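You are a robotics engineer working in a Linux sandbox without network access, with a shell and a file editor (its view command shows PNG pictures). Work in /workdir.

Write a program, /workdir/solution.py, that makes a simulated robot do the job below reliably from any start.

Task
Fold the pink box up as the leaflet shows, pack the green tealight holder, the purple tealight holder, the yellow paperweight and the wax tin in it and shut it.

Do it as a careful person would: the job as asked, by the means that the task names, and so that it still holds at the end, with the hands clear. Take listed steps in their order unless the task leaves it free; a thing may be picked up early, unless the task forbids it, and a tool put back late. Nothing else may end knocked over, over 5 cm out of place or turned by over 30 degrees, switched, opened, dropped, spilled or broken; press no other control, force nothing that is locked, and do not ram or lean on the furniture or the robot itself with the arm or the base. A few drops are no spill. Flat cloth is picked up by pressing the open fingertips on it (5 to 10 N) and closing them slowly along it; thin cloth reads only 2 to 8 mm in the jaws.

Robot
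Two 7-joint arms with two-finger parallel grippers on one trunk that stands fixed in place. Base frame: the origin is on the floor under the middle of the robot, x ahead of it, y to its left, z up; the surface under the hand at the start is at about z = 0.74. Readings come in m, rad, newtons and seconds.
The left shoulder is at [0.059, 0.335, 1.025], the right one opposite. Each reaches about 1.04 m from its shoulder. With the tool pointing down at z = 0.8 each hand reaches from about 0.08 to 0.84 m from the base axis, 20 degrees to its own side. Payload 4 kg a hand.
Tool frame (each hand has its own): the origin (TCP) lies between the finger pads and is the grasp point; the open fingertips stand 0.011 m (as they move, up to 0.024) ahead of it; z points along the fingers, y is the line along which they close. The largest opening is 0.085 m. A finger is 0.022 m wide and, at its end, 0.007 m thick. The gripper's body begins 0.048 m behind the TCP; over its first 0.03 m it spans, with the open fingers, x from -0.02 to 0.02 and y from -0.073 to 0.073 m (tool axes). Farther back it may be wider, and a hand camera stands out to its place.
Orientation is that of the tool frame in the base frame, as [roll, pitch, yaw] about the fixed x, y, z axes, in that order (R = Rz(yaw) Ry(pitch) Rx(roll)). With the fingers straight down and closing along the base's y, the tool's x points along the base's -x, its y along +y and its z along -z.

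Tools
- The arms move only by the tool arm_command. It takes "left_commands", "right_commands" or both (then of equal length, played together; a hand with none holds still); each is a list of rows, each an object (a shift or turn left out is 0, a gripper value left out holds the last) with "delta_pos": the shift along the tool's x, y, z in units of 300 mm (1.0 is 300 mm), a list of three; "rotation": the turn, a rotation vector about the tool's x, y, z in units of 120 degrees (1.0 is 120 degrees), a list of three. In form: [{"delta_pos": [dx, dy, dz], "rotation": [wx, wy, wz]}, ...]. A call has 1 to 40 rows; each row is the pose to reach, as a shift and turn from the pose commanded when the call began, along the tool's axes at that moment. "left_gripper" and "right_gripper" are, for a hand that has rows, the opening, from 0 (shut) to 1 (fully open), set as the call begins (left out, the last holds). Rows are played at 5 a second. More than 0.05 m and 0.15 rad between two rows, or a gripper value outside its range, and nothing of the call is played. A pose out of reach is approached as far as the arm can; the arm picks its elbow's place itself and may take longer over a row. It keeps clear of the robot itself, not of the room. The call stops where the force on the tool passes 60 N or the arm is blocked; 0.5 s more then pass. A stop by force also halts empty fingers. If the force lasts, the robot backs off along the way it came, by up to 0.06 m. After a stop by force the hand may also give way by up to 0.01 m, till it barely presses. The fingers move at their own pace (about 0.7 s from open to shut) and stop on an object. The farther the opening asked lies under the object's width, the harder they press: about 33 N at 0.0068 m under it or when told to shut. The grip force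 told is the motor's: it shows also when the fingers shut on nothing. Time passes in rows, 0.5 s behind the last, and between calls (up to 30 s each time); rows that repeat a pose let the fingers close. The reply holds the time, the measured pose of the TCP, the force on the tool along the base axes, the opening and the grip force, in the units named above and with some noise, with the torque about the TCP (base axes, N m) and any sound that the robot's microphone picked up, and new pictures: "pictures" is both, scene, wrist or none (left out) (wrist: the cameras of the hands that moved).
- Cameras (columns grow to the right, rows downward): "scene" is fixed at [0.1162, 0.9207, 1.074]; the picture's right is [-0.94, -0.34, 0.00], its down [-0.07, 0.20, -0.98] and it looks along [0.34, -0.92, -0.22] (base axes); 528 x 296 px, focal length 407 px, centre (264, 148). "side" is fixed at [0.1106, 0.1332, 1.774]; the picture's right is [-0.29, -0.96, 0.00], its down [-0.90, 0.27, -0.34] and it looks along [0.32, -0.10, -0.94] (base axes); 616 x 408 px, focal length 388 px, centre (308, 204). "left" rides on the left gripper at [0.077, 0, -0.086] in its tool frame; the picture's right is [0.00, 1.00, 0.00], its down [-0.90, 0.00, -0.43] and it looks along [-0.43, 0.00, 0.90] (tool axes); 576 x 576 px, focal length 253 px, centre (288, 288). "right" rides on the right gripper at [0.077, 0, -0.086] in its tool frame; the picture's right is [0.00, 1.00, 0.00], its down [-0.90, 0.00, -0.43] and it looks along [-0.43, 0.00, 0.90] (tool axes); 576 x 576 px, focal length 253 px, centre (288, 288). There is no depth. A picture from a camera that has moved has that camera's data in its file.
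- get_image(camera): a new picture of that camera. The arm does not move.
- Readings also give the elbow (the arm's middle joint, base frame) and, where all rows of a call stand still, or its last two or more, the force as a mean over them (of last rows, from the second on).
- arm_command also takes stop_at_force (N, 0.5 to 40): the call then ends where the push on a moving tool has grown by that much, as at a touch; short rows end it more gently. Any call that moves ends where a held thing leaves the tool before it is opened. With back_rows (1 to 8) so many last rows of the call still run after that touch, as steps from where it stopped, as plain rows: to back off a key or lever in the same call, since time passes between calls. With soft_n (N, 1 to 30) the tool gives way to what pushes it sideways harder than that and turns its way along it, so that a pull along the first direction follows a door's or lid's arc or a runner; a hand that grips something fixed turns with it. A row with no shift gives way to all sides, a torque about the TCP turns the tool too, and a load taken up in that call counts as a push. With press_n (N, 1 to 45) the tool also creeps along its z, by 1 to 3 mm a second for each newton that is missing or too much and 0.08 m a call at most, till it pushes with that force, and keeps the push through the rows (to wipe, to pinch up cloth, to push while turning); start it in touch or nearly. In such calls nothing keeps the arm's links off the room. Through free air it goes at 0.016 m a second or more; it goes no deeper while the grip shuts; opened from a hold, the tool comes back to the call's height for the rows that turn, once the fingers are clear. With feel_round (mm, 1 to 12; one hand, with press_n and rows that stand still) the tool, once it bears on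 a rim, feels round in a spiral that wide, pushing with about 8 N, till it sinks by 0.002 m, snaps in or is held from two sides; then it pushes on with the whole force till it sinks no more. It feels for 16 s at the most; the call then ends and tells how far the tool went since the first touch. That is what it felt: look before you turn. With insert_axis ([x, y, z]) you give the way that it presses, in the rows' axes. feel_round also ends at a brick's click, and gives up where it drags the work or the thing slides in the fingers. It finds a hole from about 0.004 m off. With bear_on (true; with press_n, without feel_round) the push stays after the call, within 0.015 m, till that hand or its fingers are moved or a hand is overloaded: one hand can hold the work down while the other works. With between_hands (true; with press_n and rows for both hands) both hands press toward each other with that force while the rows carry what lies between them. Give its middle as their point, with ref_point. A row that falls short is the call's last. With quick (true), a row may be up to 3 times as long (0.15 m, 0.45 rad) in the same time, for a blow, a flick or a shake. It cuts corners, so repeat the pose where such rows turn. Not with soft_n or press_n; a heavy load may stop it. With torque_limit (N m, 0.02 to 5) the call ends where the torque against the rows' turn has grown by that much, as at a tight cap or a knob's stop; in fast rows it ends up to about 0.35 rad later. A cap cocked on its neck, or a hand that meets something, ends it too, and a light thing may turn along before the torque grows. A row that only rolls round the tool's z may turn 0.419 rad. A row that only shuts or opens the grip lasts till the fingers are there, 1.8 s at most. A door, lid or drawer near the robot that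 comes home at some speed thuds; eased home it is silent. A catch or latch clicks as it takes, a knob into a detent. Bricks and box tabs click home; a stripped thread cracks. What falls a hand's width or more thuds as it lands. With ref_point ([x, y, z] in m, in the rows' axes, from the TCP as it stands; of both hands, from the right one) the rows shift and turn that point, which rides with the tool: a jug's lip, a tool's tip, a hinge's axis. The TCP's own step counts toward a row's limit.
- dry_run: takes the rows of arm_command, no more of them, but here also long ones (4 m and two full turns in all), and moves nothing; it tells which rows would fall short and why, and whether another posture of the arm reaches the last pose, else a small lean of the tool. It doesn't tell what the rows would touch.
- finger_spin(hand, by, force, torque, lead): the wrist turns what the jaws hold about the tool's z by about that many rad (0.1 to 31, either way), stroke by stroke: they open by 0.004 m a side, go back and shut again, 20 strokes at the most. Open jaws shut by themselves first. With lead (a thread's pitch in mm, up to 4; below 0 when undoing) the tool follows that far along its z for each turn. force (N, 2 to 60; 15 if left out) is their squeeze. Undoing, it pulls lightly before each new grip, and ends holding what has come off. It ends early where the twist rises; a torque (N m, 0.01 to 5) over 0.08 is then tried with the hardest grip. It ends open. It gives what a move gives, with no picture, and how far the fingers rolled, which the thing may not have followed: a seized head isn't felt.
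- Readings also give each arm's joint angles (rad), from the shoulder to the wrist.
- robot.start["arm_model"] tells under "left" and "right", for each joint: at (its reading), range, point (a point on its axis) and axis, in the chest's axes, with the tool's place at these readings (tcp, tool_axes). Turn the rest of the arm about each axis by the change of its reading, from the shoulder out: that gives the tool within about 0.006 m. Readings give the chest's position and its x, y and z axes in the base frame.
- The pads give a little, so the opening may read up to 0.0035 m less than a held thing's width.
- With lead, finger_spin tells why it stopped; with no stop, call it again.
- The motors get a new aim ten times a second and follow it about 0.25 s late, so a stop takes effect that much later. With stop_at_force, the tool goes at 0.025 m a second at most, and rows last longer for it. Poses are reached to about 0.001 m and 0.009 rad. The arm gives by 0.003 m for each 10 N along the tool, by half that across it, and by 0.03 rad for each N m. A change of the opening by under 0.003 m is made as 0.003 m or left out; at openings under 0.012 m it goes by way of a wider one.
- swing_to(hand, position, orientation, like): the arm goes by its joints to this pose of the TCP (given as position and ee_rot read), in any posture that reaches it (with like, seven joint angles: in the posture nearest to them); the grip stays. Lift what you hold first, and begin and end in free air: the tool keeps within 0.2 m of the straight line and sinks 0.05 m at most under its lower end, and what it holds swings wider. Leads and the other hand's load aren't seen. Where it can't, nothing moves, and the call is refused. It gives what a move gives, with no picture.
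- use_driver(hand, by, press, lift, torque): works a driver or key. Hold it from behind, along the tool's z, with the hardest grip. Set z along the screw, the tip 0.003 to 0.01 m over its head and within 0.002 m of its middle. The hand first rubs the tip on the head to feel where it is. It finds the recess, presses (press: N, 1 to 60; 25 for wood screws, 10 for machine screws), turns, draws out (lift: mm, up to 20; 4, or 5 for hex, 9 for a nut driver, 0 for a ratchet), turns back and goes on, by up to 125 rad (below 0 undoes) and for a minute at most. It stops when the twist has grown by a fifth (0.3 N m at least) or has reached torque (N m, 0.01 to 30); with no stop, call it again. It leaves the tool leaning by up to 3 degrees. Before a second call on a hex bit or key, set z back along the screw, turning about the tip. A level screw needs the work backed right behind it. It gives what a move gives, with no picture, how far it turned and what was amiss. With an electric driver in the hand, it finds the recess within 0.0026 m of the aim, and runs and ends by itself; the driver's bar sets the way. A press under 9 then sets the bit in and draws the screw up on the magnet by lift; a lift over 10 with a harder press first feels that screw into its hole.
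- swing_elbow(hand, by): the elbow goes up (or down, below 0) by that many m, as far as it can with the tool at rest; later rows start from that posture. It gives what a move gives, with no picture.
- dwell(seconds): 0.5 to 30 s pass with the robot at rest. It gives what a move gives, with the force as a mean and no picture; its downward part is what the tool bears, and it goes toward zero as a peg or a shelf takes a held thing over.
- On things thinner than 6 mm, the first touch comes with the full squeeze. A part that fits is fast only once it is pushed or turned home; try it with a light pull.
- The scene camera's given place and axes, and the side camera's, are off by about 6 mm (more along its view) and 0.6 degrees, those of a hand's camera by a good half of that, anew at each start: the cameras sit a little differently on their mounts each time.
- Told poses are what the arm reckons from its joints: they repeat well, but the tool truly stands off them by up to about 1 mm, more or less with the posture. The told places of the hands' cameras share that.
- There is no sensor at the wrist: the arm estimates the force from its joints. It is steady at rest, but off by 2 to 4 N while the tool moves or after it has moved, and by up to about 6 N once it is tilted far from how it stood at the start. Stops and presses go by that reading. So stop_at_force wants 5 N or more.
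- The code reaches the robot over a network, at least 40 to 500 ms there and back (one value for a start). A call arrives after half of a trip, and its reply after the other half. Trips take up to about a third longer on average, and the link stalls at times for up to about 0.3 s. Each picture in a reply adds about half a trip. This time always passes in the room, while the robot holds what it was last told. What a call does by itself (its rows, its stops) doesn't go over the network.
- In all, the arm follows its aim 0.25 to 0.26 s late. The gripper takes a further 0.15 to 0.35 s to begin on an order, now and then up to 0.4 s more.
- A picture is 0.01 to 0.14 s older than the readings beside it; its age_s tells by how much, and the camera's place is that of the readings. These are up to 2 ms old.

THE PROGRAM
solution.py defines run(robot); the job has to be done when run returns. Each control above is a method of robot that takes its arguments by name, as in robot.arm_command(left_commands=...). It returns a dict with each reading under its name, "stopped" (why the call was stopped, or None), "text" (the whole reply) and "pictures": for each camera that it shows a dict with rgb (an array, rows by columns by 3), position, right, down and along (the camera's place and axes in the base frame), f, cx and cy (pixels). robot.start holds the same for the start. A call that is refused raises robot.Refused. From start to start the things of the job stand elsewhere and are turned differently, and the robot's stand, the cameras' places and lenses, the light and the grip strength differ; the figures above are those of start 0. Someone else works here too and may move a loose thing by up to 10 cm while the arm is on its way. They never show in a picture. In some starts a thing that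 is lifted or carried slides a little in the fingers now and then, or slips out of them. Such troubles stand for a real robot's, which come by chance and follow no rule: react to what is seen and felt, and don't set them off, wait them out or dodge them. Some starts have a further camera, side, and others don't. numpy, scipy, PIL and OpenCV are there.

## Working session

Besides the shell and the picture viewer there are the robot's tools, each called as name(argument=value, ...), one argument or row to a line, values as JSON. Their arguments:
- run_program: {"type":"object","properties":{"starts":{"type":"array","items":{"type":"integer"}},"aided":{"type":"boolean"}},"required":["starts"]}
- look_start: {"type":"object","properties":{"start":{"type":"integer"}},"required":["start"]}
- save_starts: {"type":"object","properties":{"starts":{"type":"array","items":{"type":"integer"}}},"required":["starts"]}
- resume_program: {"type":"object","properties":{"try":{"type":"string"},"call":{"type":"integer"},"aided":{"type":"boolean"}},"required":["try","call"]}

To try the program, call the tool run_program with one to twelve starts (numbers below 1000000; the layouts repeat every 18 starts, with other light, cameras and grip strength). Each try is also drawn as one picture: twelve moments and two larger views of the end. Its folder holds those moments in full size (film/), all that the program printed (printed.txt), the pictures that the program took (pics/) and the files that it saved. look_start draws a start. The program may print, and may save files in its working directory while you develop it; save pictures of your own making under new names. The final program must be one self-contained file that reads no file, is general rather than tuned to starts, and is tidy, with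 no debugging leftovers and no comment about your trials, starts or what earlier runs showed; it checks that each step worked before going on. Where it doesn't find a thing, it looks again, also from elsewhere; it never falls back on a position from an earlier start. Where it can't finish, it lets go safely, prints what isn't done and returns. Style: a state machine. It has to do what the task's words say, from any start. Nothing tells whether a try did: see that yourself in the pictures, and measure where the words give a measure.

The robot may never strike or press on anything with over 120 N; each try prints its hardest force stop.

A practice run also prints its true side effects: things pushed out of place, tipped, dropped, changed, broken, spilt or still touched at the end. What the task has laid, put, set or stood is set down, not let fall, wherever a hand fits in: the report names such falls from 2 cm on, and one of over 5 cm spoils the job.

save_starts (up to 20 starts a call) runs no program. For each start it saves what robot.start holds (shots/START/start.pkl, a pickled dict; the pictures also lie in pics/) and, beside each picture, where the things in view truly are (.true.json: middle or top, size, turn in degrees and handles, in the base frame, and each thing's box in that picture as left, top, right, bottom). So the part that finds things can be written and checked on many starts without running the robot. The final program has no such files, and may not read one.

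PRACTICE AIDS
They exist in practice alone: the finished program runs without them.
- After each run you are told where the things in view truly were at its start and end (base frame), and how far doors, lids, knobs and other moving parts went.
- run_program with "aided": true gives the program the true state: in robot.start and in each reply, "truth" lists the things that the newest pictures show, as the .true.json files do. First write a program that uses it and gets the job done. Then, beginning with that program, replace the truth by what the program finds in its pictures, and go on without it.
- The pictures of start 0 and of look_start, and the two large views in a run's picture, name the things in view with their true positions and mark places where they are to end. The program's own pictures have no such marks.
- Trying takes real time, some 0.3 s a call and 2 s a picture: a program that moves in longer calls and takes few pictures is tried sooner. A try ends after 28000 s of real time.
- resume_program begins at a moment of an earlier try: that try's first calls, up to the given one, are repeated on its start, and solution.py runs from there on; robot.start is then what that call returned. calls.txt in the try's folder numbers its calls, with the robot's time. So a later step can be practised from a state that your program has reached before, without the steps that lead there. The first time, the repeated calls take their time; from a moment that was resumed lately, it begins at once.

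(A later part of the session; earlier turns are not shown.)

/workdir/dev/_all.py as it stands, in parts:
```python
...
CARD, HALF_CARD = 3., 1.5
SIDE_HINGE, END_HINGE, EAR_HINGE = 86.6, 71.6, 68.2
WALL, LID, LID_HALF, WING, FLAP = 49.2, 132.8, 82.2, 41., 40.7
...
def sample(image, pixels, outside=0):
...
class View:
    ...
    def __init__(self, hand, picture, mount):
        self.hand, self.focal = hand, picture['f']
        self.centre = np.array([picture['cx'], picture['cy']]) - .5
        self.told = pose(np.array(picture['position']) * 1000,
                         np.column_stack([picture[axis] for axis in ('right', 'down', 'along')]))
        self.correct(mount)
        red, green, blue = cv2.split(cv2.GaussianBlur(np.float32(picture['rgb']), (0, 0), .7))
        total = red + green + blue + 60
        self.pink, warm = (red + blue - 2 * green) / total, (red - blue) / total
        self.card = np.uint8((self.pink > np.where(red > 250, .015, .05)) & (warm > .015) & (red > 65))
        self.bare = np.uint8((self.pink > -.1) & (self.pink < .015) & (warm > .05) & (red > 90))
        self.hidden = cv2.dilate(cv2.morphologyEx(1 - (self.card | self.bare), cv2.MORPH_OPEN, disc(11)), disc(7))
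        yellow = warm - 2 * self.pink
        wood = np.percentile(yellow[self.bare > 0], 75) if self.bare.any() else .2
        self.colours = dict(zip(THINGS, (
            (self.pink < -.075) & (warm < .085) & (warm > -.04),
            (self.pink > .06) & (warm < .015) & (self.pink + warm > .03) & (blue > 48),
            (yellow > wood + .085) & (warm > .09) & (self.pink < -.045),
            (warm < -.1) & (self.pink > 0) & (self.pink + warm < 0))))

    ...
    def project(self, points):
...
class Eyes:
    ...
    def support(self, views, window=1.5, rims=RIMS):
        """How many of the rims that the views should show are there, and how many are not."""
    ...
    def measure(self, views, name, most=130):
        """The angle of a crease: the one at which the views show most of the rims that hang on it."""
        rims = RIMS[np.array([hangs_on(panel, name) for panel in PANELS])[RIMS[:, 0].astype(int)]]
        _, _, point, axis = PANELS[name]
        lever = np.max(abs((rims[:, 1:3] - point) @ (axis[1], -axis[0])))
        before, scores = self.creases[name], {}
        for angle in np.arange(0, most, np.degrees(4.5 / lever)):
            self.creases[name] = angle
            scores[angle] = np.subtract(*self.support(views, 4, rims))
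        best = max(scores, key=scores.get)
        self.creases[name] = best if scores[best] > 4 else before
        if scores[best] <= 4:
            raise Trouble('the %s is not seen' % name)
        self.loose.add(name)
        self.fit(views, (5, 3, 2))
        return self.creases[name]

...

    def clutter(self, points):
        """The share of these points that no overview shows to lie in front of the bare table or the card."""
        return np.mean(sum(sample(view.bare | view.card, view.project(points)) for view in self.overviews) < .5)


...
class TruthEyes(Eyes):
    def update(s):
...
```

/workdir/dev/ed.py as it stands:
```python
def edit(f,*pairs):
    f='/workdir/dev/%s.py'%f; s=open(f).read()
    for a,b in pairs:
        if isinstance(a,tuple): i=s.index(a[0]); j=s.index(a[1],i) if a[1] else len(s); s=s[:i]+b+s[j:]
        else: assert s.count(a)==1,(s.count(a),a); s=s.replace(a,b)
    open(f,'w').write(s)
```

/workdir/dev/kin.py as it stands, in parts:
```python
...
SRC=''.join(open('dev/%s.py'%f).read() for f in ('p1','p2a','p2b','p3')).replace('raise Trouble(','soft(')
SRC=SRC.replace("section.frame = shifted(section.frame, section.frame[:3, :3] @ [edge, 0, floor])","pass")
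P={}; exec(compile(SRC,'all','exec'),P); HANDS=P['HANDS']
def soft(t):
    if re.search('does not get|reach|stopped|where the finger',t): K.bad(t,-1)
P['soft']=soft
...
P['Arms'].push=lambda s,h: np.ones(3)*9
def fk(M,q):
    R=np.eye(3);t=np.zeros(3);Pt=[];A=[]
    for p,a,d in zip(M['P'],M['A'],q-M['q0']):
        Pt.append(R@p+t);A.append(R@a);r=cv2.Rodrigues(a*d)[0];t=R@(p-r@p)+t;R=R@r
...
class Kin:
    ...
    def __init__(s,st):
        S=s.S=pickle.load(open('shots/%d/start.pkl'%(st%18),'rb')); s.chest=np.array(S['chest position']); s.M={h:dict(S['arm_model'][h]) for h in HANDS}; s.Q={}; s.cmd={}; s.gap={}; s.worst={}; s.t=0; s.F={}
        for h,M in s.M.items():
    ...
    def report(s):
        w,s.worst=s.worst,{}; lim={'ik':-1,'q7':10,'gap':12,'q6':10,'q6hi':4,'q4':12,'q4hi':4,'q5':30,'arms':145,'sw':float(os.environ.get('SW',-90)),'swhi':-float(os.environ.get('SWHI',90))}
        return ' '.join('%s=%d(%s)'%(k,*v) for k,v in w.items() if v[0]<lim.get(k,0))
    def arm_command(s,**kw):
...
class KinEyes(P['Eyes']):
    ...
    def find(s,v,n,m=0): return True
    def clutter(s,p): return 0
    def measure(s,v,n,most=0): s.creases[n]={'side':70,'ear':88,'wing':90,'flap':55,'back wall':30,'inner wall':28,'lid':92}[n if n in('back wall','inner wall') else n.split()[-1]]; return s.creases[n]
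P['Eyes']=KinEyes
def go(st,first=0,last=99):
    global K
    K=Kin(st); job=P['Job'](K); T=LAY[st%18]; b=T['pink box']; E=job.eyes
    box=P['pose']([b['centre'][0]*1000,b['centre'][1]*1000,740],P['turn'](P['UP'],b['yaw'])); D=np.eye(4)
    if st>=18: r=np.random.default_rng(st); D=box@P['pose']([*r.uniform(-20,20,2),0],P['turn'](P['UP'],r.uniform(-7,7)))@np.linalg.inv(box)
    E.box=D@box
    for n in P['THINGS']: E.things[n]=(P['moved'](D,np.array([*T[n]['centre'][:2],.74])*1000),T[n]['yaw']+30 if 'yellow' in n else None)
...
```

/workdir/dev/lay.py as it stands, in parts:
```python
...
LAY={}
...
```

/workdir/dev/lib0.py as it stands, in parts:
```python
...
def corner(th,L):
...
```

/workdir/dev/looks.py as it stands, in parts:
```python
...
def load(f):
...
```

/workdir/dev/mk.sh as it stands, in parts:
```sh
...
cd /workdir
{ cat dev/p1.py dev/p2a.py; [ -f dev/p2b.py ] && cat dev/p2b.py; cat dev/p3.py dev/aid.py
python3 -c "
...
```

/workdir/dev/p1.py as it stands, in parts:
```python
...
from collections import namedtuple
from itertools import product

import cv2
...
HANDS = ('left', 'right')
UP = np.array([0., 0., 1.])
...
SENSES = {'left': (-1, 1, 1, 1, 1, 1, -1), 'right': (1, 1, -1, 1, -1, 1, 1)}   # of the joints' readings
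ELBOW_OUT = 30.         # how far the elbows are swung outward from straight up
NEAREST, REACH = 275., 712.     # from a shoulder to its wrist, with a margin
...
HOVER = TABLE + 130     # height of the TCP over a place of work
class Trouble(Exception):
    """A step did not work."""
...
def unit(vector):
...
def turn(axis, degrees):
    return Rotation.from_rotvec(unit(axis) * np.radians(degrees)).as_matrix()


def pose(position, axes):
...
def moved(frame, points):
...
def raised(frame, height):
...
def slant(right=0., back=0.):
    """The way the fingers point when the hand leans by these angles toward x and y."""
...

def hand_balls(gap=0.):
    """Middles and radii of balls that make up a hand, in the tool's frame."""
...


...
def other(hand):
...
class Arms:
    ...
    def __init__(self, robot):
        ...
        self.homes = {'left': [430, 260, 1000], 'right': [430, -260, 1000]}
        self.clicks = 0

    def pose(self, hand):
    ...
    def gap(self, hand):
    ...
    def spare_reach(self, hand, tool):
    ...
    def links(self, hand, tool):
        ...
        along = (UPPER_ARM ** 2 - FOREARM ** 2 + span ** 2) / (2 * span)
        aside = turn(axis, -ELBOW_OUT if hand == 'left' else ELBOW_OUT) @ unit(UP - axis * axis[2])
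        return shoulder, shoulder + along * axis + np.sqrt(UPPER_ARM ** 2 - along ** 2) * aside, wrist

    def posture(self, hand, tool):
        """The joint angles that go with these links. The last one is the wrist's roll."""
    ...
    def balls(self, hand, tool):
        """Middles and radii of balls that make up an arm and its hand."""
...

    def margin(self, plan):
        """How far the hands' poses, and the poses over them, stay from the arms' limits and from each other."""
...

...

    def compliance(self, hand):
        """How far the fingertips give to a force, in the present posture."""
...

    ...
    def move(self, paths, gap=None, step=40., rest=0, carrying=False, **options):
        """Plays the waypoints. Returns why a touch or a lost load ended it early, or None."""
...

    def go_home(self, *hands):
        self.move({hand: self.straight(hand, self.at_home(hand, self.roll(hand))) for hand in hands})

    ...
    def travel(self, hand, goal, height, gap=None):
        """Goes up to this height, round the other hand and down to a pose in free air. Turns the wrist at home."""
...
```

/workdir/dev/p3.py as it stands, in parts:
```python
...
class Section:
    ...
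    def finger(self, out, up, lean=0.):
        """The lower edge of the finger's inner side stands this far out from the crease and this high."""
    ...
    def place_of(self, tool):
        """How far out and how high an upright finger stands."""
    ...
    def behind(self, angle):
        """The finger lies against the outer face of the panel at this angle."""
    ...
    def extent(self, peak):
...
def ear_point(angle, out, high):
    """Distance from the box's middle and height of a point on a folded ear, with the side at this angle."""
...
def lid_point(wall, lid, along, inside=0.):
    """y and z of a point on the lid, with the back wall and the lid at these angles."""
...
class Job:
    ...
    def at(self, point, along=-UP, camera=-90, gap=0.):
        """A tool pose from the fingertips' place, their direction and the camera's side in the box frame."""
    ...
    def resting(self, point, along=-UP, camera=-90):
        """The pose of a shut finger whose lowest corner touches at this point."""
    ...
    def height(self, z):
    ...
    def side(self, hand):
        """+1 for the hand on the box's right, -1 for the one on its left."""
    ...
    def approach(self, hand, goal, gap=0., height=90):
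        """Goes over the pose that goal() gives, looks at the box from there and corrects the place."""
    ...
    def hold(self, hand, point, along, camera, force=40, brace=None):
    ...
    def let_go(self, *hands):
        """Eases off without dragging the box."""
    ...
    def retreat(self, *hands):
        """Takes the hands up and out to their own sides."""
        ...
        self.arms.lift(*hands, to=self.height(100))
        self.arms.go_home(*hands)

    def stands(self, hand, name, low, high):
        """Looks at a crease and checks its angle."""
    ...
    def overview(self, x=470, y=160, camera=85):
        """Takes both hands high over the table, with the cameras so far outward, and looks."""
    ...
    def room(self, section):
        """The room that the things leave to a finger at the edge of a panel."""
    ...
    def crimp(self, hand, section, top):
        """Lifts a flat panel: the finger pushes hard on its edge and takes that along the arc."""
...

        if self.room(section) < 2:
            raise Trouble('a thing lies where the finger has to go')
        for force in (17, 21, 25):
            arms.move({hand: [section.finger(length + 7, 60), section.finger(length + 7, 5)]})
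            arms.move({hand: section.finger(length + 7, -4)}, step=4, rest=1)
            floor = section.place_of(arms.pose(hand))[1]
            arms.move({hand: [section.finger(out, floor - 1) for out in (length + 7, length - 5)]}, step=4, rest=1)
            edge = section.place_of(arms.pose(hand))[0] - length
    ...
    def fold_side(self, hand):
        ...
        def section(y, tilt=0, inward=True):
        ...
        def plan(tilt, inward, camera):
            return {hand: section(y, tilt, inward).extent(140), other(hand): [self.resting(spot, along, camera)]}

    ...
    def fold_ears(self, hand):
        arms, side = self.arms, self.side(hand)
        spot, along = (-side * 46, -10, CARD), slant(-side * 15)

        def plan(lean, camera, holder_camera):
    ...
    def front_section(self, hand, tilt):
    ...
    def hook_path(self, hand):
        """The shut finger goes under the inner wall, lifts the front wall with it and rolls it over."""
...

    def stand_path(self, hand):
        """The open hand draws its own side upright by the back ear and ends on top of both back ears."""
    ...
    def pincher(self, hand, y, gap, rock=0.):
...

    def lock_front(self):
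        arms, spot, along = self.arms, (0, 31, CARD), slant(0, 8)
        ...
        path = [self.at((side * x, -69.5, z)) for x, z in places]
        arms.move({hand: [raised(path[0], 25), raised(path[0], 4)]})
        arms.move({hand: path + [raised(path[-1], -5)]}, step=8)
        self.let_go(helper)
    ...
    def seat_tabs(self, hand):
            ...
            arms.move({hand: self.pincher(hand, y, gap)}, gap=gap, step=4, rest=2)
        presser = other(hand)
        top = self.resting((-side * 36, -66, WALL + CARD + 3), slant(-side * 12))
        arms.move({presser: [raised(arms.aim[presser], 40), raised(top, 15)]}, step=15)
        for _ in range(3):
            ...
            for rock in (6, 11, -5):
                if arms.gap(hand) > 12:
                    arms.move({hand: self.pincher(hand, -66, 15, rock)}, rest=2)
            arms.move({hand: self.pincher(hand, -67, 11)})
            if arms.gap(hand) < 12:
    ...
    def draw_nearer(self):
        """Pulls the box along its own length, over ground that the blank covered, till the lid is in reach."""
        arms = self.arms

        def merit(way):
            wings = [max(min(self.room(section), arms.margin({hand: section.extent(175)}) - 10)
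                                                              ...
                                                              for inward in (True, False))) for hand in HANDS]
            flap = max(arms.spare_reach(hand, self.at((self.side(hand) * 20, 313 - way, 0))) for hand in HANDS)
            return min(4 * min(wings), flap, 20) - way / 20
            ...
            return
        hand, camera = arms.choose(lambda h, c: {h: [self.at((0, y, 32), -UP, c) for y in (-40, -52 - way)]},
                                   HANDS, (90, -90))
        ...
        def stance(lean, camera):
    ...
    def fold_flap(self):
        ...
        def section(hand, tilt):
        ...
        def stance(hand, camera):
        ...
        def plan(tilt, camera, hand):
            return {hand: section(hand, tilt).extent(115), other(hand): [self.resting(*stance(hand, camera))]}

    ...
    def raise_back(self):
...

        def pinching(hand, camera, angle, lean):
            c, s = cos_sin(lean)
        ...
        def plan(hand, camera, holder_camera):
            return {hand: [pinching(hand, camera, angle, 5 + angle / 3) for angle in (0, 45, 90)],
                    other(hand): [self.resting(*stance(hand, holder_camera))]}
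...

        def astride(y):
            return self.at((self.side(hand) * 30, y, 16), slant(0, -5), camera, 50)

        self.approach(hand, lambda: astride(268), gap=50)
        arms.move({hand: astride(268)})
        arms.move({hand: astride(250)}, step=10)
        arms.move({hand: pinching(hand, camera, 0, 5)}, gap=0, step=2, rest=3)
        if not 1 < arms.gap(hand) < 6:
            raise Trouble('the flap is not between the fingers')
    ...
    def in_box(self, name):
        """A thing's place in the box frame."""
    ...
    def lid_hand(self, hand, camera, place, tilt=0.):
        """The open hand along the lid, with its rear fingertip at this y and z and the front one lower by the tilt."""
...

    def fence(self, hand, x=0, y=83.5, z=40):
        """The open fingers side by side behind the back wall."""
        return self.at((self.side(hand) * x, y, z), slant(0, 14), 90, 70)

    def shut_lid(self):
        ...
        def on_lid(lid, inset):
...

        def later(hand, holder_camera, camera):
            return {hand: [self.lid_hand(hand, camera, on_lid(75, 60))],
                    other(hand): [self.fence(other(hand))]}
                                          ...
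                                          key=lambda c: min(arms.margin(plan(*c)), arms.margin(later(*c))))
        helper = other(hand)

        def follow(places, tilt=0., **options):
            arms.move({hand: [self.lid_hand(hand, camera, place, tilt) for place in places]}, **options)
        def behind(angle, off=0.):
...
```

```bash
cd /workdir && python3 - <<'E'
import sys; sys.path.insert(0,'dev')
from ed import edit
edit('p1',
(("    def margin(self, plan):","    def compliance("),'''    def margin(self, *phases):
        """How far the hands' poses, and those over them, stay from the arms' limits and from each other. 25 is ample."""
        margins = []
        for phase in phases:
            bodies = []
            for hand, tools in phase.items():
                tools = [raised(tool, z) for tool in tools for z in (0, max(HOVER - tool[2, 3], 0))]
                *_, pitches, rolls = np.transpose([self.posture(hand, tool) for tool in tools])
                margins += [min(self.spare_reach(hand, tool) for tool in tools) + 20, 165 - max(abs(rolls)),
                            2 * min(pitches) - 15, 240 - 2 * max(pitches)]
                bodies.append(np.vstack([self.balls(hand, tool) for tool in tools]))
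            for a, b in zip(bodies, bodies[1:]):
                margins.append(np.min(cdist(a[:, :3], b[:, :3]) - a[:, 3:] - b[:, 3]))
        return 25 - np.linalg.norm(np.minimum(np.array(margins) - 25, 0))

    def choose(self, plan, *options):
        """The first combination of the options whose plan, a list of phases, has the best margin."""
        return max(product(*options), key=lambda choice: self.margin(*plan(*choice)))

'''))
import re
s=open('dev/p3.py').read()
s=s.replace("return {hand: section(y, tilt, inward).extent(140), other(hand): [self.resting(spot, along, camera)]}","yield {hand: section(y, tilt, inward).extent(140), other(hand): [self.resting(spot, along, camera)]}")
s=re.sub(r"return (\{hand: .*,\n) (\s+other\(hand\):)",r"yield \1\2",s)
s=s.replace("return {hand: section(hand, tilt).extent(115)","yield {hand: section(hand, tilt).extent(115)")
s=s.replace("lambda h, c: {h: [self.at((0, y, 32), -UP, c) for y in (-40, -52 - way)]},","lambda h, c: [{h: [self.at((0, y, 32), -UP, c) for y in (-40, -52 - way)]}],")
open('dev/p3.py','w').write(s)
edit('p3',
(("    def lock_front(self):","        arms.move({hand: [raised(path[0], 25), raised(path[0], 4)]})\n        arms.move({hand: path + [raised(path[-1], -5)]}"),'''    def presser(self, hand):
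        return self.resting((self.side(hand) * 36, -66, WALL + CARD + 3), slant(self.side(hand) * 12))

    def lock_front(self):
        arms, spot, along = self.arms, (0, 31, CARD), slant(0, 8)

        def plan(hand, tilt):
            helper = other(hand)
            yield {hand: self.front_section(hand, tilt).extent(75) + self.draw_path(hand),
                   helper: [self.resting(spot, along, 90)]}
            yield {hand: self.hook_path(hand)[::3], helper: self.stand_path(helper)[-1:]}
            yield {hand: [self.presser(hand)], helper: [self.pincher(helper, -66, 0, rock) for rock in (-5, 11)]}

        hand, tilt = arms.choose(plan, HANDS, (0, 10, 20))
        helper, self.bent = other(hand), ['front wall', 'inner wall']
        self.hold(helper, spot, along, 90, brace=-90)
        self.approach(hand, lambda: self.front_section(hand, tilt).finger(57, 0))
        if self.eyes.creases['inner wall'] < 12:
            self.crimp(hand, self.front_section(hand, tilt), 75)
            self.stands(hand, 'inner wall', 15, 50)

        path = self.draw_path(hand)
'''),
("    def stand_path(self, hand):",'''    def draw_path(self, hand):
        """The shut finger draws its own side upright by the front ear."""
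        places = [ear_point(angle, 39.6, 47.4) for angle in range(70, 91, 5)]
        return [self.at((self.side(hand) * x, -69.5, z), slant(0, -7)) for x, z in places]

    def stand_path(self, hand):'''),
("        arms, side = self.arms, self.side(hand)\n        self.let_go(hand)\n","        arms = self.arms\n        self.let_go(hand)\n"),
("""        presser = other(hand)
        top = self.resting((-side * 36, -66, WALL + CARD + 3), slant(-side * 12))
""","""        presser, top = other(hand), self.presser(other(hand))
"""),
(("\n        def later(hand, holder_camera, camera):","        helper = other(hand)\n\n        def follow"),'''            yield {hand: [self.lid_hand(hand, camera, on_lid(lid, 40)) for lid in (32, 75)],
                   other(hand): [self.fence(other(hand)), self.fence(other(hand), 190, 140, 85)]}

        hand, holder_camera, camera = arms.choose(plan, HANDS, (-90, -120, -60, -150, -180), (0, 180))
'''),
)
s=open('dev/kin.py').read()
s=s.replace("def fk(M,q):",'''_ch=P['Arms'].choose
def choose(s,plan,*o):
    c=_ch(s,plan,*o); m=s.margin(*plan(*c))
    if m<float(os.environ.get('M',-99)): K.worst['choice%s'%(c,)]=(round(m)-1000,' '.join('%.0f'%s.margin(p) for p in plan(*c)))
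    return c
P['Arms'].choose=choose
def fk(M,q):''',1).replace("'%s=%d(%s)'%(k,*v)","'%s=%d(%s)'%(k,v[0]+1000*k.startswith('choice'),v[1])")
open('dev/kin.py','w').write(s)
E
time M=18 SW=5 SWHI=55 OMP_NUM_THREADS=1 python3 dev/kin.py 0 16 0 2 3 5 7 12 14 15
```

```text
0 t=763 | 5:choice('left', 20)=-37(22 24 -37)
      7:choice(20, 10, False, 180)=17(17)
      10:choice('left', 180, -90)=-4(-4) q6hi=3(raise_back) swhi=-60(raise_back)
      15:choice('left', -180, 180)=-3(0 13)
2 t=760 | 5:choice('left', 0)=-13(25 25 -13) q7=0(seat_tabs<lock_front) q6=9(seat_tabs<lock_front)
      9:choice(10, -180, 'right')=16(16)
      10:choice('right', 180, -90)=-3(-3)
      15:choice('left', -180, 0)=-3(0 13) q4=8(circle<travel) q4hi=3(go_behind<shut_lid)
3 t=773 | 5:choice('left', 0)=-3(25 25 -3) q7=0(seat_tabs<lock_front)
      8:choice(0, 10, False, -90)=18(18)
      10:choice('left', 0, 90)=-12(-12) q6=-9(bear<hold)
      15:choice('left', -180, 0)=-3(0 13)
5 t=766 | 5:choice('left', 0)=7(21 23 7)
      7:choice(0, 10, False, 0)=17(17)
      10:choice('left', 0, -90)=-3(-3)
      15:choice('right', -150, 0)=4(18 5)
7 t=757 | 5:choice('right', 0)=-3(25 25 -3)
      8:choice(0, 20, True, 90)=16(16)
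      10:choice('right', 180, -90)=-5(-5)
      15:choice('left', -120, 180)=-2(15 0) q7=7(follow<shut_lid)
12 t=783 | 5:choice('right', 0)=-36(-15 -6 -8) q7=0(lock_front)
      7:choice(20, 10, False, 0)=17(17)
      10:choice('right', 0, -90)=-2(-2) ik=-46(circle<travel) q4=2(circle<travel) swhi=-64(circle<travel) arms=137(circle<travel)
      15:choice('right', -90, 0)=13(25 13)
14 t=762 | 5:choice('left', 10)=-3(-2 21 25) arms=137(lock_front)
      7:choice(0, 20, True, 90)=16(16)
      10:choice('right', 0, -90)=4(4)
      15:choice('right', -120, 0)=13(25 13)
15 t=783 | 5:choice('right', 0)=-46(-3 -15 -26) q7=4(lock_front)
      7:choice(0, 20, True, 90)=16(16)
      10:choice('left', 0, -90)=-3(-3)
      15:choice('right', -90, 0)=13(25 13) arms=83(circle<travel) ik=-193(circle<travel) q6hi=0(approach<shut_lid) q4=2(circle<travel) swhi=-62(circle<travel)
real	0m34.224s
user	1m2.401s
sys	0m0.178s
```

```bash
cd /workdir && python3 - <<'E'
import sys; sys.path.insert(0,'dev')
from ed import edit
edit('p1',
("from itertools import product\n","from functools import lru_cache\nfrom itertools import product\n"),
("def hand_balls(","@lru_cache\ndef hand_balls("),
("return Rotation.from_rotvec(unit(axis) * np.radians(degrees)).as_matrix()","return cv2.Rodrigues(unit(axis) * np.radians(degrees))[0]"),
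("ELBOW_OUT = 30.         # how far the elbows are swung outward from straight up","ELBOWS = (25, 5, 45, -15)       # how far an elbow may be swung outward from straight up, the usual first"),
("turn(axis, -ELBOW_OUT if hand == 'left' else ELBOW_OUT)","turn(axis, self.elbows[hand] * (-1 if hand == 'left' else 1))"),
("        self.clicks = 0\n","        self.elbows = dict.fromkeys(HANDS, ELBOWS[0])\n        self.clicks = 0\n"),
(("    def choose(self","    def compliance("),'''    def choose(self, plan, *options):
        """The first combination of the options whose plan, a list of phases, has the best margin. Sets the elbows for it."""
        best = -np.inf, None, None
        for choice in product(*options):
            phases = list(plan(*choice))
            for elbows in product(ELBOWS, ELBOWS):
                if best[0] < 24:
                    self.elbows = dict(zip(HANDS, elbows))
                    best = max(best, (round(self.margin(*phases)), choice, self.elbows), key=lambda entry: entry[0])
        _, choice, self.elbows = best
        return choice

'''),
("""    def go_home(self, *hands):
""","""    def go_home(self, *hands):
"""),
("> .06:","> .04:"),
)
edit('p3',("        self.arms.go_home(*hands)\n","        self.arms.go_home(*hands)\n        self.arms.elbows.update(dict.fromkeys(hands, ELBOWS[0]))\n"))
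s=open('dev/kin.py').read()
s=s.replace("K.worst['choice%s'%(c,)]","K.worst['choice%s%s'%(c,list(s.elbows.values()))]")
open('dev/kin.py','w').write(s)
E
time M=18 OMP_NUM_THREADS=1 python3 dev/kin.py 0 16 0 2 3 5 7 12 14 15
```

```text
0 t=764 | 5:choice('left', 20)[25, 25]=-37(22 24 -37)
      10:choice('left', 0, -90)[5, 25]=13(13) q7=9(raise_back)
      15:choice('left', -90, 0)[5, 25]=12(22 13)
2 t=761 | 5:choice('left', 0)[25, -15]=-7(-2 20 9) arms=132(lock_front)
      10:choice('left', 180, -90)[-15, -15]=6(6) q4=10(circle<travel)
      15:choice('left', -120, 180)[5, 45]=13(25 13) q4=9(circle<travel)
3 t=772 | 5:choice('left', 0)[45, -15]=1(3 25 14) arms=126(lift<stands)
      10:choice('left', 180, -90)[25, -15]=6(6) ik=-23(raise_back) q7=0(raise_back)
      15:choice('left', -120, 180)[-15, 45]=13(25 13)
5 t=764 | 5:choice('left', 0)[25, 25]=11(17 23 14)
      10:choice('right', 0, -90)[-15, -15]=14(14)
      15:choice('right', -120, 0)[45, 5]=13(25 13)
7 t=763 | 5:choice('left', 0)[45, -15]=0(24 7 7)
      10:choice('left', 180, -90)[-15, -15]=14(14)
      15:choice('left', -120, 180)[5, 45]=13(25 13)
12 t=781 | 10:choice('right', 0, -90)[25, 45]=-2(-2) ik=-45(circle<travel) q4=2(circle<travel) arms=135(circle<travel)
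      12:q6=9(pack)
      15:choice('right', -90, 0)[25, 25]=13(25 13)
14 t=774 | 5:choice('left', 0)[25, 45]=9(9 25 25) arms=132(crimp<lock_front)
      10:choice('right', 0, -90)[45, -15]=14(14)
      15:choice('right', -90, 0)[45, 25]=13(25 13)
15 t=783 | 5:choice('right', 10)[45, -15]=-1(14 14 5)
      10:choice('left', 0, -90)[25, 25]=-3(-3)
      15:choice('right', -90, 0)[45, 25]=13(25 13) arms=91(circle<travel) ik=-187(circle<travel) q6hi=0(approach<shut_lid) q4=2(circle<travel)
real	1m5.953s
user	1m57.090s
sys	0m0.148s
```

```bash
cd /workdir && python3 - <<'E'
s=open('dev/kin.py').read()
s=s.replace("P={}; exec(","SRC=SRC.replace('        return 25 - np.linalg.norm(np.minimum','        self.parts=np.round(margins).astype(int).tolist()\\n        return 25 - np.linalg.norm(np.minimum')\nP={}; exec(",1)
s=s.replace("' '.join('%.0f'%s.margin(p) for p in plan(*c)))","' '.join('%d.%s=%d'%(i//9,('reach roll plo phi '*2+'apart').upper().split()[i%9] if i%9<4 else ('reach roll plo phi '*2+'apart').split()[i%9],v) for i,v in enumerate(s.parts) if v<20))")
open('dev/kin.py','w').write(s)
import sys; sys.path.insert(0,'dev')
from ed import edit
edit('p1',
("def choose(self, plan, *options):","def choose(self, plan, *options, hands=HANDS):"),
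("for elbows in product(ELBOWS, ELBOWS):","for elbows in product(ELBOWS, repeat=len(hands)):"),
("self.elbows = dict(zip(HANDS, elbows))","self.elbows = {**self.elbows, **dict(zip(hands, elbows))}"))
edit('p3',
("""            yield {hand: [self.presser(hand)], helper: [self.pincher(helper, -66, 0, rock) for rock in (-5, 11)]}
""",""),
("""        self.let_go(hand)
        arms.travel(hand, raised(self.pincher""","""        arms.choose(lambda: [{hand: [self.pincher(hand, y, 0) for y in (-52, -66)],
                              other(hand): [self.presser(other(hand))]}], hands=[hand])
        self.let_go(hand)
        arms.travel(hand, raised(self.pincher"""),
("""                if arms.gap(hand) > 12:
                    arms.move({hand: self.pincher(hand, -66, 15, rock)}, rest=2)
""","""                rocked = self.pincher(hand, -66, 15, rock)
                if arms.gap(hand) > 12 and arms.margin({hand: [rocked]}) > -5:
                    arms.move({hand: rocked}, rest=2)
"""),
("""            return {hand: [pinching(hand, camera, angle, 5 + angle / 3) for angle in (0, 45, 90)],""".replace('return','yield'),
"""            yield {hand: [astride(hand, camera, 268)] + [pinching(hand, camera, angle, 5 + angle / 3) for angle in (45, 90)],"""),
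("""
        def astride(y):
            return self.at((self.side(hand) * 30, y, 16), slant(0, -5), camera, 50)

        self.approach(hand, lambda: astride(268), gap=50)
        arms.move({hand: astride(268)})
        arms.move({hand: astride(250)}, step=10)
""","""        self.approach(hand, lambda: astride(hand, camera, 268), gap=50)
        arms.move({hand: astride(hand, camera, 268)})
        arms.move({hand: astride(hand, camera, 250)}, step=10)
"""),
("        def pinching(hand, camera, angle, lean):","""        def astride(hand, camera, y):
            return self.at((self.side(hand) * 30, y, 16), slant(0, -5), camera, 50)

        def pinching(hand, camera, angle, lean):"""),
)
E
time M=18 OMP_NUM_THREADS=1 python3 dev/kin.py 0 16 0 2 3 5 7 12 14 15
```

```text
multiprocessing.pool.RemoteTraceback: 
"""
Traceback (most recent call last):
  File "/workdir/dev/kin.py", line 110, in go
    action(job); r=K.report()
    ~~~~~~^^^^^
  File "all", line 1077, in lock_front
  File "all", line 1083, in seat_tabs
TypeError: choose() got an unexpected keyword argument 'hands'
"""

The above exception was the direct cause of the following exception:

Traceback (most recent call last):
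  File "/workdir/dev/kin.py", line 118, in <module>
    for r in p.imap(partial(go,first=int(sys.argv[1]),last=int(sys.argv[2])),list(map(int,sys.argv[3:])) or range(18)): print(r,flush=True)
             ~~~~~~^^^^^^^^^^^^^^^^^^^^^^^^^^^^^^^^^^^^^^^^^^^^^^^^^^^^^^^^^^^^^^^^^^^^^^^^^^^^^^^^^^^^^^^^^^^^^^^^^^^
TypeError: choose() got an unexpected keyword argument 'hands'

real	0m5.878s
user	0m9.187s
sys	0m0.199s
```

```bash
cd /workdir && sed -i 's/def choose(s,plan,\*o):/def choose(s,plan,*o,**k):/; s/c=_ch(s,plan,\*o);/c=_ch(s,plan,*o,**k);/' dev/kin.py && time M=18 OMP_NUM_THREADS=1 python3 dev/kin.py 0 16 0 2 3 5 7 12 14 15 2>&1 | tail -40
```

```text
0 t=764 | 10:choice('left', 0, -90)[5, 25]=12(0.ROLL=15 0.PHI=16) q7=9(raise_back)
      15:choice('left', -90, 0)[5, 25]=12(1.apart=13)
2 t=769 | 10:choice('right', 0, -90)[25, 5]=0(0.ROLL=0 0.plo=19) ik=-12(raise_back) q7=0(raise_back)
      15:choice('left', -120, 180)[5, 45]=13(1.apart=13) q4=9(circle<travel)
3 t=772 | 10:choice('left', 180, -90)[25, -15]=6(0.ROLL=6) ik=-23(raise_back) q7=0(raise_back)
      15:choice('left', -120, 180)[-15, 45]=13(1.apart=13)
5 t=772 | 10:choice('left', 180, -90)[5, 25]=2(0.ROLL=2) ik=-7(raise_back) q7=0(raise_back)
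      15:choice('right', -120, 0)[45, 5]=13(1.apart=13)
7 t=765 | 10:choice('left', 180, -90)[-15, -15]=14(0.PLO=14)
      15:choice('left', -120, 180)[5, 45]=13(1.apart=13)
12 t=784 | 10:choice('left', 0, -90)[25, 25]=-3(0.apart=-3)
      12:q6=9(pack)
      15:choice('right', -90, 0)[25, 25]=13(1.apart=13)
14 t=776 | 5:choice('right', 0)[25, 45]=11(1.ROLL=11) choice()[-15, 45]=13(0.roll=13)
      10:choice('right', 0, -90)[45, -15]=0(0.REACH=1)
      15:choice('right', -90, 0)[45, 25]=13(1.apart=13)
15 t=782 | 5:choice('right', 10)[25, -15]=9(0.ROLL=14 1.ROLL=14) choice()[-15, -15]=17(0.roll=18)
      10:choice('left', 0, -90)[25, 25]=-3(0.apart=-3)
      15:choice('right', -90, 0)[45, 25]=13(1.apart=13) arms=91(circle<travel) ik=-187(circle<travel) q6hi=0(approach<shut_lid) q4=2(circle<travel)
real	0m59.259s
user	1m39.186s
sys	0m0.117s
```

```bash
cd /workdir && python3 - <<'E'
import sys; sys.path.insert(0,'dev')
from ed import edit
edit('p3',
("way = max((0, *range(20, 101, 10)), key=merit)","way = max((0, *range(20, 91, 10)), key=merit)"),
("    def raise_back(self):",'''    def on_corner(self, hand, lean, camera):
        """The place, the direction and the camera's side of a finger that holds the box by its own front corner."""
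        side = self.side(hand)
        return (side * 80, -68, WALL + CARD), slant(side * lean), 90 + side * camera

    def raise_back(self):'''),
("""        def stance(hand, camera):
            side = -self.side(hand)
            return (side * 50, -20, CARD), slant(side * 25), 90 + side * camera

""",""),
("""        def stance(hand, camera):
            side = -self.side(hand)
            return (side * 80, -68, WALL + CARD), slant(side * 17), 90 + side * camera

""",""),
("self.side(hand) * 30, y, 16)","self.side(hand) * 40, y, 16)"),
("self.side(hand) * 30, y, z), slant(0, -lean)","self.side(hand) * 40, y, z), slant(0, -lean)"),
("""                   other(hand): [self.resting(*stance(hand, holder_camera))]}

        hand, camera, holder_camera = arms.choose(plan, HANDS, (0, 180), (-90, 90))
        self.hold(other(hand), *stance(hand, holder_camera))
""","""                   other(hand): [self.resting(*self.on_corner(other(hand), 20, holder_camera))]}

        hand, camera, holder_camera = arms.choose(plan, HANDS, (0, 180), (-180, -150, -120, -90, -30))
        self.hold(other(hand), *self.on_corner(other(hand), 20, holder_camera), 26)
"""),
(("        def plan(hand, holder_camera, camera):\n            yield {hand: [self.lid_hand","        hand, holder_camera, camera = arms.choose"),'''        def behind(angle, off=0.):
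            return lid_point(angle, 0, LID, -HALF_CARD) + (off, -14)

        def plan(hand, holder_camera, camera):
            places = [behind(start, 14), behind(start, 14) + (0, 80), on_lid(0, 16), on_lid(32, 16)]
            yield {hand: [self.lid_hand(hand, camera, place) for place in places],
                   other(hand): [self.resting(*self.on_corner(other(hand), 17, holder_camera))]}
            yield {hand: [self.lid_hand(hand, camera, on_lid(lid, 40)) for lid in (32, 75)],
                   other(hand): [self.fence(other(hand), x, 105, 60) for x in (0, 160)]}

        start = eyes.creases['back wall'] + eyes.creases['lid'] * .73
'''),
("""        def behind(angle, off=0.):
            return lid_point(angle, 0, LID, -HALF_CARD) + (off, -14)

        def tucking""","""        def tucking"""),
("""        self.hold(helper, *stance(hand, holder_camera), 22)
        self.bent = ['back wall', 'lid', 'flap']
        start = eyes.creases['back wall'] + eyes.creases['lid'] * .73
""","""        self.hold(helper, *self.on_corner(helper, 17, holder_camera), 22)
        self.bent = ['back wall', 'lid', 'flap']
"""),
("""self.fence(hand, 190, 140, 85), self.height(85), 70)
        arms.move({hand: [self.fence(hand, 0, 140, 70), self.fence(hand, y=105)]})""","""self.fence(hand, 160, 105, 60), self.height(85), 70)
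        arms.move({hand: [self.fence(hand, 0, 105, 60), self.fence(hand, y=105)]})"""),
)
E
time M=12 OMP_NUM_THREADS=1 python3 dev/kin.py 0 16 2>&1 | tail -60
```

```text
0 t=751 | 
1 t=749 | 11:ik=-81(pack) q6=-25(pack) gap=-5(circle<travel)
2 t=767 | 15:arms=144(follow<shut_lid)
3 t=771 | 
4 t=764 | 9:choice(20, -90, 'right')[5, 45]=-13(0.REACH=-7 0.ROLL=5) ik=-58(fold_panel<fold_flap) q7=8(fold_panel<fold_flap) q4=2(fold_panel<fold_flap)
5 t=762 | 15:choice('left', -60, 180)[-15, 45]=4(1.apart=4) arms=134(shut_lid)
6 t=745 | 
7 t=768 | 
8 t=776 | 
9 t=749 | 15:choice('left', -60, 180)[-15, 45]=12(1.apart=12) arms=141(follow<shut_lid)
10 t=777 | 9:choice(20, -90, 'left')[45, 5]=9(0.REACH=16 0.ROLL=12)
11 t=782 | 
12 t=787 | 11:arms=82(circle<travel) gap=-24(pack)
      15:choice('right', -180, 0)[25, 45]=-14(0.REACH=-8 0.apart=3) ik=-14(circle<travel) q4=2(circle<travel) arms=116(circle<travel)
13 t=769 | 
14 t=775 | 5:choice('right', 0)[25, 45]=11(1.ROLL=11)
15 t=784 | 5:choice('right', 10)[25, -15]=9(0.ROLL=14 1.ROLL=14)
      15:choice('right', -90, 0)[25, 25]=-39(0.REACH=-39 0.roll=19) arms=76(circle<travel) ik=-225(circle<travel) q6hi=0(approach<shut_lid) q4=2(circle<travel)
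16 t=752 | 
17 t=765 | 
real	1m57.741s
user	3m42.446s
sys	0m0.273s
```

```bash
cd /workdir && cat > /tmp/rect.py <<'E'
import sys,json,os; sys.path.insert(0,'dev')
import numpy as np,cv2
from lay import LAY
ims=[]
for s in (12,15,17,1,4,14,0,16):
    b=LAY[s]['pink box']; y=np.radians(b['yaw']); R=np.array([[np.cos(y),-np.sin(y)],[np.sin(y),np.cos(y)]])
    u,v=np.meshgrid(np.arange(-330,330,2.),np.arange(420,-330,-2.)); W=np.dstack([np.dstack([u,v])@R.T/1000+b['centre'][:2],u*0+.74]); out=None
    for cam in ('side','left','right'):
        f='shots/%d/pics/000_%s'%(s,cam)
        if not os.path.exists(f+'.png'): continue
        c=json.load(open(f+'.json')); im=cv2.imread(f+'.png'); L=(W-c['position'])@np.array([c['right'],c['down'],c['along']]).T
        r=cv2.remap(im,np.float32(c['cx']+c['f']*L[...,0]/L[...,2]),np.float32(c['cy']+c['f']*L[...,1]/L[...,2]),cv2.INTER_LINEAR)
        out=r if out is None else np.where(out.sum(2,keepdims=True)==0,r,out)
    for yy in (-172,-222): cv2.line(out,(0,(420-yy)//2),(330,(420-yy)//2),(255,0,0),1)
    cv2.putText(out,str(s),(5,25),0,.8,(0,0,255),2); ims.append(out)
cv2.imwrite('/tmp/a.png',np.vstack([np.hstack(ims[:4]),np.hstack(ims[4:])]))
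E
python3 /tmp/rect.py
```

```text
(no output)
```

View /tmp/a.png

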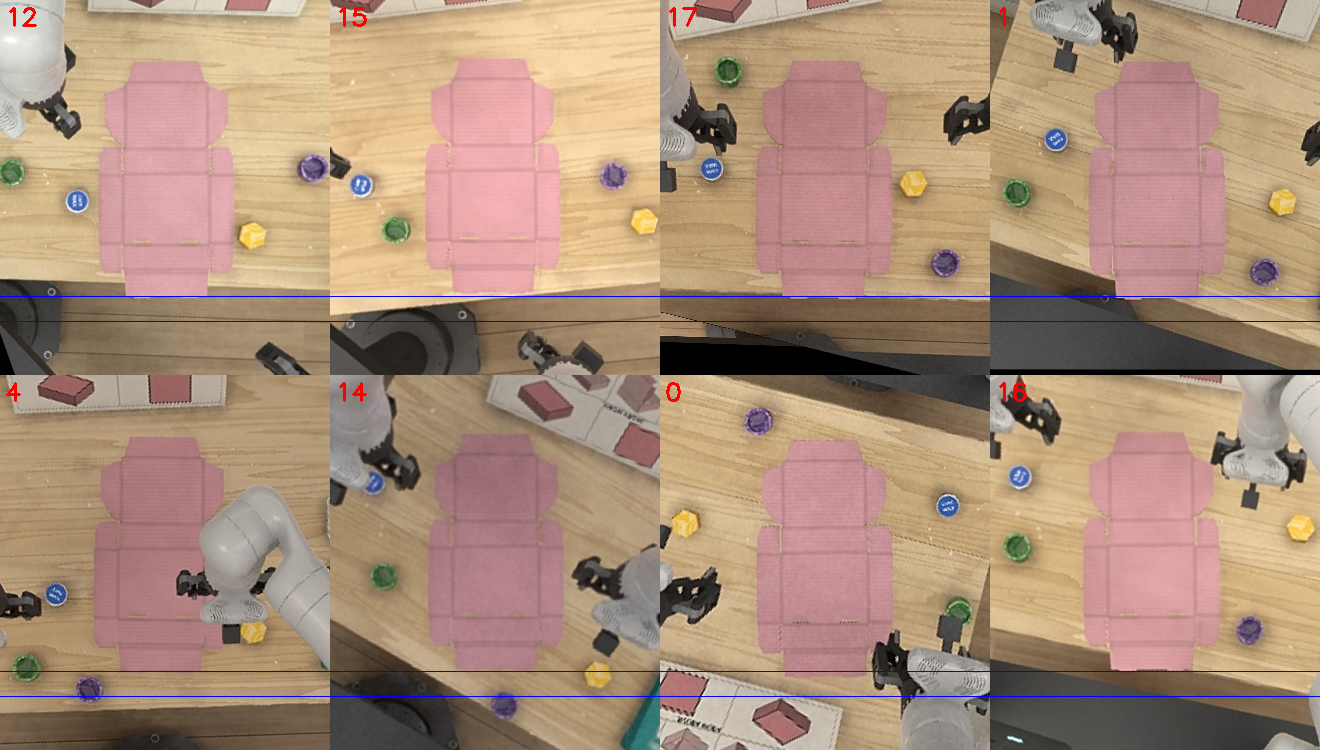

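```bash
cd /workdir && python3 - <<'E'
import sys; sys.path.insert(0,'dev')
from ed import edit
edit('p2b',
("        total = red + green + blue + 60\n","        self.light = total = red + green + blue + 60\n"),
("    def clutter(self, points):",'''    def free_ahead(self, views):
        """How far the bare table goes on in front of the box. Beyond its edge the floor is darker."""
        ways = np.arange(20, 180, 2)
        runs = []
        for x in (-88, -44, 0, 44, 88):
            points = moved(self.box, [(x, -END_HINGE - way, 0) for way in ways])
            lines = [(sample(view.light, view.project(points)), sample(view.bare, view.project(points))) for view in views]
            runs.append(max(ways[np.argmin([*(light > .82 * np.median(light[:9])) & (bare > .3)][:-1] + [False])]
                            for light, bare in lines))
        return min(runs)

    def clutter(self, points):'''),
("scores[angle] = np.subtract(*self.support(views, 4, rims))","scores[angle] = np.dot(self.support(views, 4), (1, -2))"),
(("        best = max(scores, key=scores.get)\n","        self.loose.add(name)"),'''        self.creases[name] = max(scores, key=scores.get)
        found, missed = self.support(views, 4, rims)
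        if found < 5 + missed:
            self.creases[name] = before
            raise Trouble('the %s is not seen' % name)
'''),
)
edit('p3',
("        way = max((0, *range(20, 91, 10)), key=merit)\n","""        if arms.spare_reach('left', self.at((0, 313, 0))) > 150:
            return
        way = max((0, *range(20, min(self.eyes.free_ahead(self.overview()), 145) - 4, 5)), key=merit)
        self.retreat(*HANDS)
"""),
("""        if arms.spare_reach('left', self.at((0, 313, 0))) > 150:
            return
""",""),
("flap = max(arms.spare_reach(hand, self.at((self.side(hand) * 20, 313 - way, 0))) for hand in HANDS)","flap = max(arms.spare_reach(hand, self.at((0, 330 - way, 0))) for hand in HANDS)"),
("""            arms.move({hand: [section.finger(length + 7, 60), section.finger(length + 7, 5)]})
            arms.move({hand: section.finger(length + 7, -4)}, step=4, rest=1)
            floor = section.place_of(arms.pose(hand))[1]
""","""            floor = sound(length + 7, 0)
            if floor < -2.8:
                floor = sound(-30, CARD) + 1.2
                arms.move({hand: [section.finger(out, up) for out, up in ((-30, 20), (length + 7, 20), (length + 7, 4))]})
"""),
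("""        if self.room(section) < 2:
""","""        def sound(out, top):
            \"\"\"The height of the table, felt beside the card or, where the card overhangs the table, on it.\"\"\"
            arms.move({hand: [raised(arms.aim[hand], 15), section.finger(out, 35), section.finger(out, top + 5)]})
            arms.move({hand: section.finger(out, top - 4)}, step=4, rest=1)
            return section.place_of(arms.pose(hand))[1] - top

        if self.room(section) < 2:
"""),
("def fence(self, hand, x=0, y=83.5, z=40):","def fence(self, hand, x=0, y=83.5, z=40):"),
("return self.at((self.side(hand) * x, y, z), slant(0, 14), 90, 70)","return self.at((self.side(hand) * x, y, z), slant(0, 14 - x / 10), 90, 70)"),
("for x in (0, 160)]","for x in (0, 140)]"),
("self.fence(hand, 160, 105, 60)","self.fence(hand, 140, 105, 60)"),
)
s=open('dev/kin.py').read()
s=s.replace("    def clutter(s,p): return 0\n","    def clutter(s,p): return 0\n    def free_ahead(s,v): return {12:68,15:108,17:98,1:62,16:92,14:120,4:175,6:60,2:100}.get(K.st%18,150)\n")
s=s.replace("        S=s.S=pickle","        s.st=st; S=s.S=pickle")
s=s.replace("P['Eyes']=KinEyes","""P['Eyes']=KinEyes
_pg=P['Job'].plan_grasp
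def pg(s,n,g):
    r=_pg(s,n,g)
    if os.environ.get('G'): print(K.st,n[:3],s.in_box(n).round(),r,s.arms.homes)
    return r
P['Job'].plan_grasp=pg""")
s=s.replace("action(job); r=K.report()","b=E.box; action(job); r=K.report()\n        if k==6: out.append('drag %.0f'%np.linalg.norm((E.box-b)[:3,3]))")
open('dev/kin.py','w').write(s)
E
time G=1 M=12 OMP_NUM_THREADS=1 python3 dev/kin.py 0 16 1 12 4 15 5 10 2>&1 | sed 's/np.float64//g; s/np.int64//g' | tail -60
```

```text
1 t=812 | drag 35
      9:gap=-11(sound<crimp)
      11:arms=120(circle<travel) q6=8(pack) gap=-7(circle<travel)
12 t=830 | 1:gap=11(sound<crimp)
      drag 60
      9:gap=-11(sound<crimp)
      11:arms=91(circle<travel) gap=-19(pack)
      15:choice('right', -150, 0)[25, 45]=-40(0.REACH=-36 0.apart=2) ik=-251(circle<travel) q6hi=0(approach<shut_lid) q4=2(circle<travel) arms=7(circle<travel)
4 t=824 | drag 140
      9:gap=-11(sound<crimp)
15 t=815 | 1:gap=11(sound<crimp)
      5:choice('right', 10)[25, -15]=9(0.ROLL=14 1.ROLL=14)
      drag 100
      9:gap=-11(sound<crimp)
      15:choice('right', -90, 0)[25, 25]=-29(0.REACH=-29) arms=91(circle<travel) ik=-187(circle<travel) q6hi=0(approach<shut_lid) q4=2(circle<travel)
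5 t=812 | drag 130
      9:gap=-11(sound<crimp)
      15:q4hi=1(go_behind<shut_lid)
10 t=834 | 5:arms=137(sound<crimp)
      drag 140
      9:gap=-11(sound<crimp)
12 gre [-309.  132.] ('right', (30), 10, 90) {'left': [(470.0), (187.11877790284979), 955.0], 'right': [(470.0), (-342.8812220971502), 955.0]}
12 pur [287. 140.] ('right', (15), 20, 90) {'left': [(470.0), (187.11877790284979), 955.0], 'right': [(470.0), (-342.8812220971502), 955.0]}
12 yel [167.   7.] ('right', (37.0), 0, 90) {'left': [(470.0), (187.11877790284979), 955.0], 'right': [(470.0), (-342.8812220971502), 955.0]}
12 wax [-179.   76.] ('left', (210), 0, -90) {'left': [(470.0), (187.11877790284979), 955.0], 'right': [(470.0), (-342.8812220971502), 955.0]}
15 gre [-191.   50.] ('left', (195), 0, -90) {'left': [(470.0), (205.06796089501626), 955.0], 'right': [(470.0), (-324.93203910498374), 955.0]}
15 pur [240. 158.] ('right', (15), 10, 90) {'left': [(470.0), (205.06796089501626), 955.0], 'right': [(470.0), (-324.93203910498374), 955.0]}
15 yel [301.  68.] ('right', (21.0), 0, 90) {'left': [(470.0), (205.06796089501626), 955.0], 'right': [(470.0), (-324.93203910498374), 955.0]}
15 wax [-259.  139.] ('left', (210), 0, -90) {'left': [(470.0), (205.06796089501626), 955.0], 'right': [(470.0), (-324.93203910498374), 955.0]}
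1 gre [-275.   65.] ('right', (30), 10, 90) {'left': [(420.0), (165.18440519687684), 955.0], 'right': [(420.0), (-364.8155948031232), 955.0]}
1 pur [211. -90.] ('right', (165), 0, -90) {'left': [(420.0), (165.18440519687684), 955.0], 'right': [(420.0), (-364.8155948031232), 955.0]}
1 yel [247.  48.] ('right', (3.0), 0, 90) {'left': [(420.0), (165.18440519687684), 955.0], 'right': [(420.0), (-364.8155948031232), 955.0]}
1 wax [-198.  170.] ('left', (195), 0, -90) {'left': [(420.0), (165.18440519687684), 955.0], 'right': [(420.0), (-364.8155948031232), 955.0]}
4 gre [-267.  -30.] ('left', (180), 0, -90) {'left': [(420.0), (228.88592953835013), 955.0], 'right': [(420.0), (-301.1140704616499), 955.0]}
4 pur [-143.  -73.] ('left', (315), 0, 90) {'left': [(420.0), (228.88592953835013), 955.0], 'right': [(420.0), (-301.1140704616499), 955.0]}
4 yel [183.  46.] ('right', (518.0), 0, -90) {'left': [(420.0), (228.88592953835013), 955.0], 'right': [(420.0), (-301.1140704616499), 955.0]}
4 wax [-208.  116.] ('left', (180), 0, -90) {'left': [(420.0), (228.88592953835013), 955.0], 'right': [(420.0), (-301.1140704616499), 955.0]}
5 gre [-261.  115.] ('left', (195), 0, -90) {'left': [(420.0), (287.3535241366723), 955.0], 'right': [(420.0), (-242.64647586332768), 955.0]}
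5 pur [266. -25.] ('right', (150), 0, -90) {'left': [(420.0), (287.3535241366723), 955.0], 'right': [(420.0), (-242.64647586332768), 955.0]}
5 yel [189.  -2.] ('right', (178.0), 0, -90) {'left': [(420.0), (287.3535241366723), 955.0], 'right': [(420.0), (-242.64647586332768), 955.0]}
5 wax [-223.  328.] ('left', (195), 0, -90) {'left': [(420.0), (287.3535241366723), 955.0], 'right': [(420.0), (-242.64647586332768), 955.0]}
10 gre [-215.   86.] ('left', (195), 0, -90) {'left': [(420.0), (286.3660151425285), 955.0], 'right': [(420.0), (-243.6339848574715), 955.0]}
10 pur [267. 226.] ('right', (165), 0, -90) {'left': [(420.0), (286.3660151425285), 955.0], 'right': [(420.0), (-243.6339848574715), 955.0]}
10 yel [332. 114.] ('right', (13.0), 0, 90) {'left': [(420.0), (286.3660151425285), 955.0], 'right': [(420.0), (-243.6339848574715), 955.0]}
10 wax [-218.  235.] ('left', (195), 0, -90) {'left': [(420.0), (286.3660151425285), 955.0], 'right': [(420.0), (-243.6339848574715), 955.0]}
real	0m48.891s
user	1m28.944s
sys	0m0.188s
```

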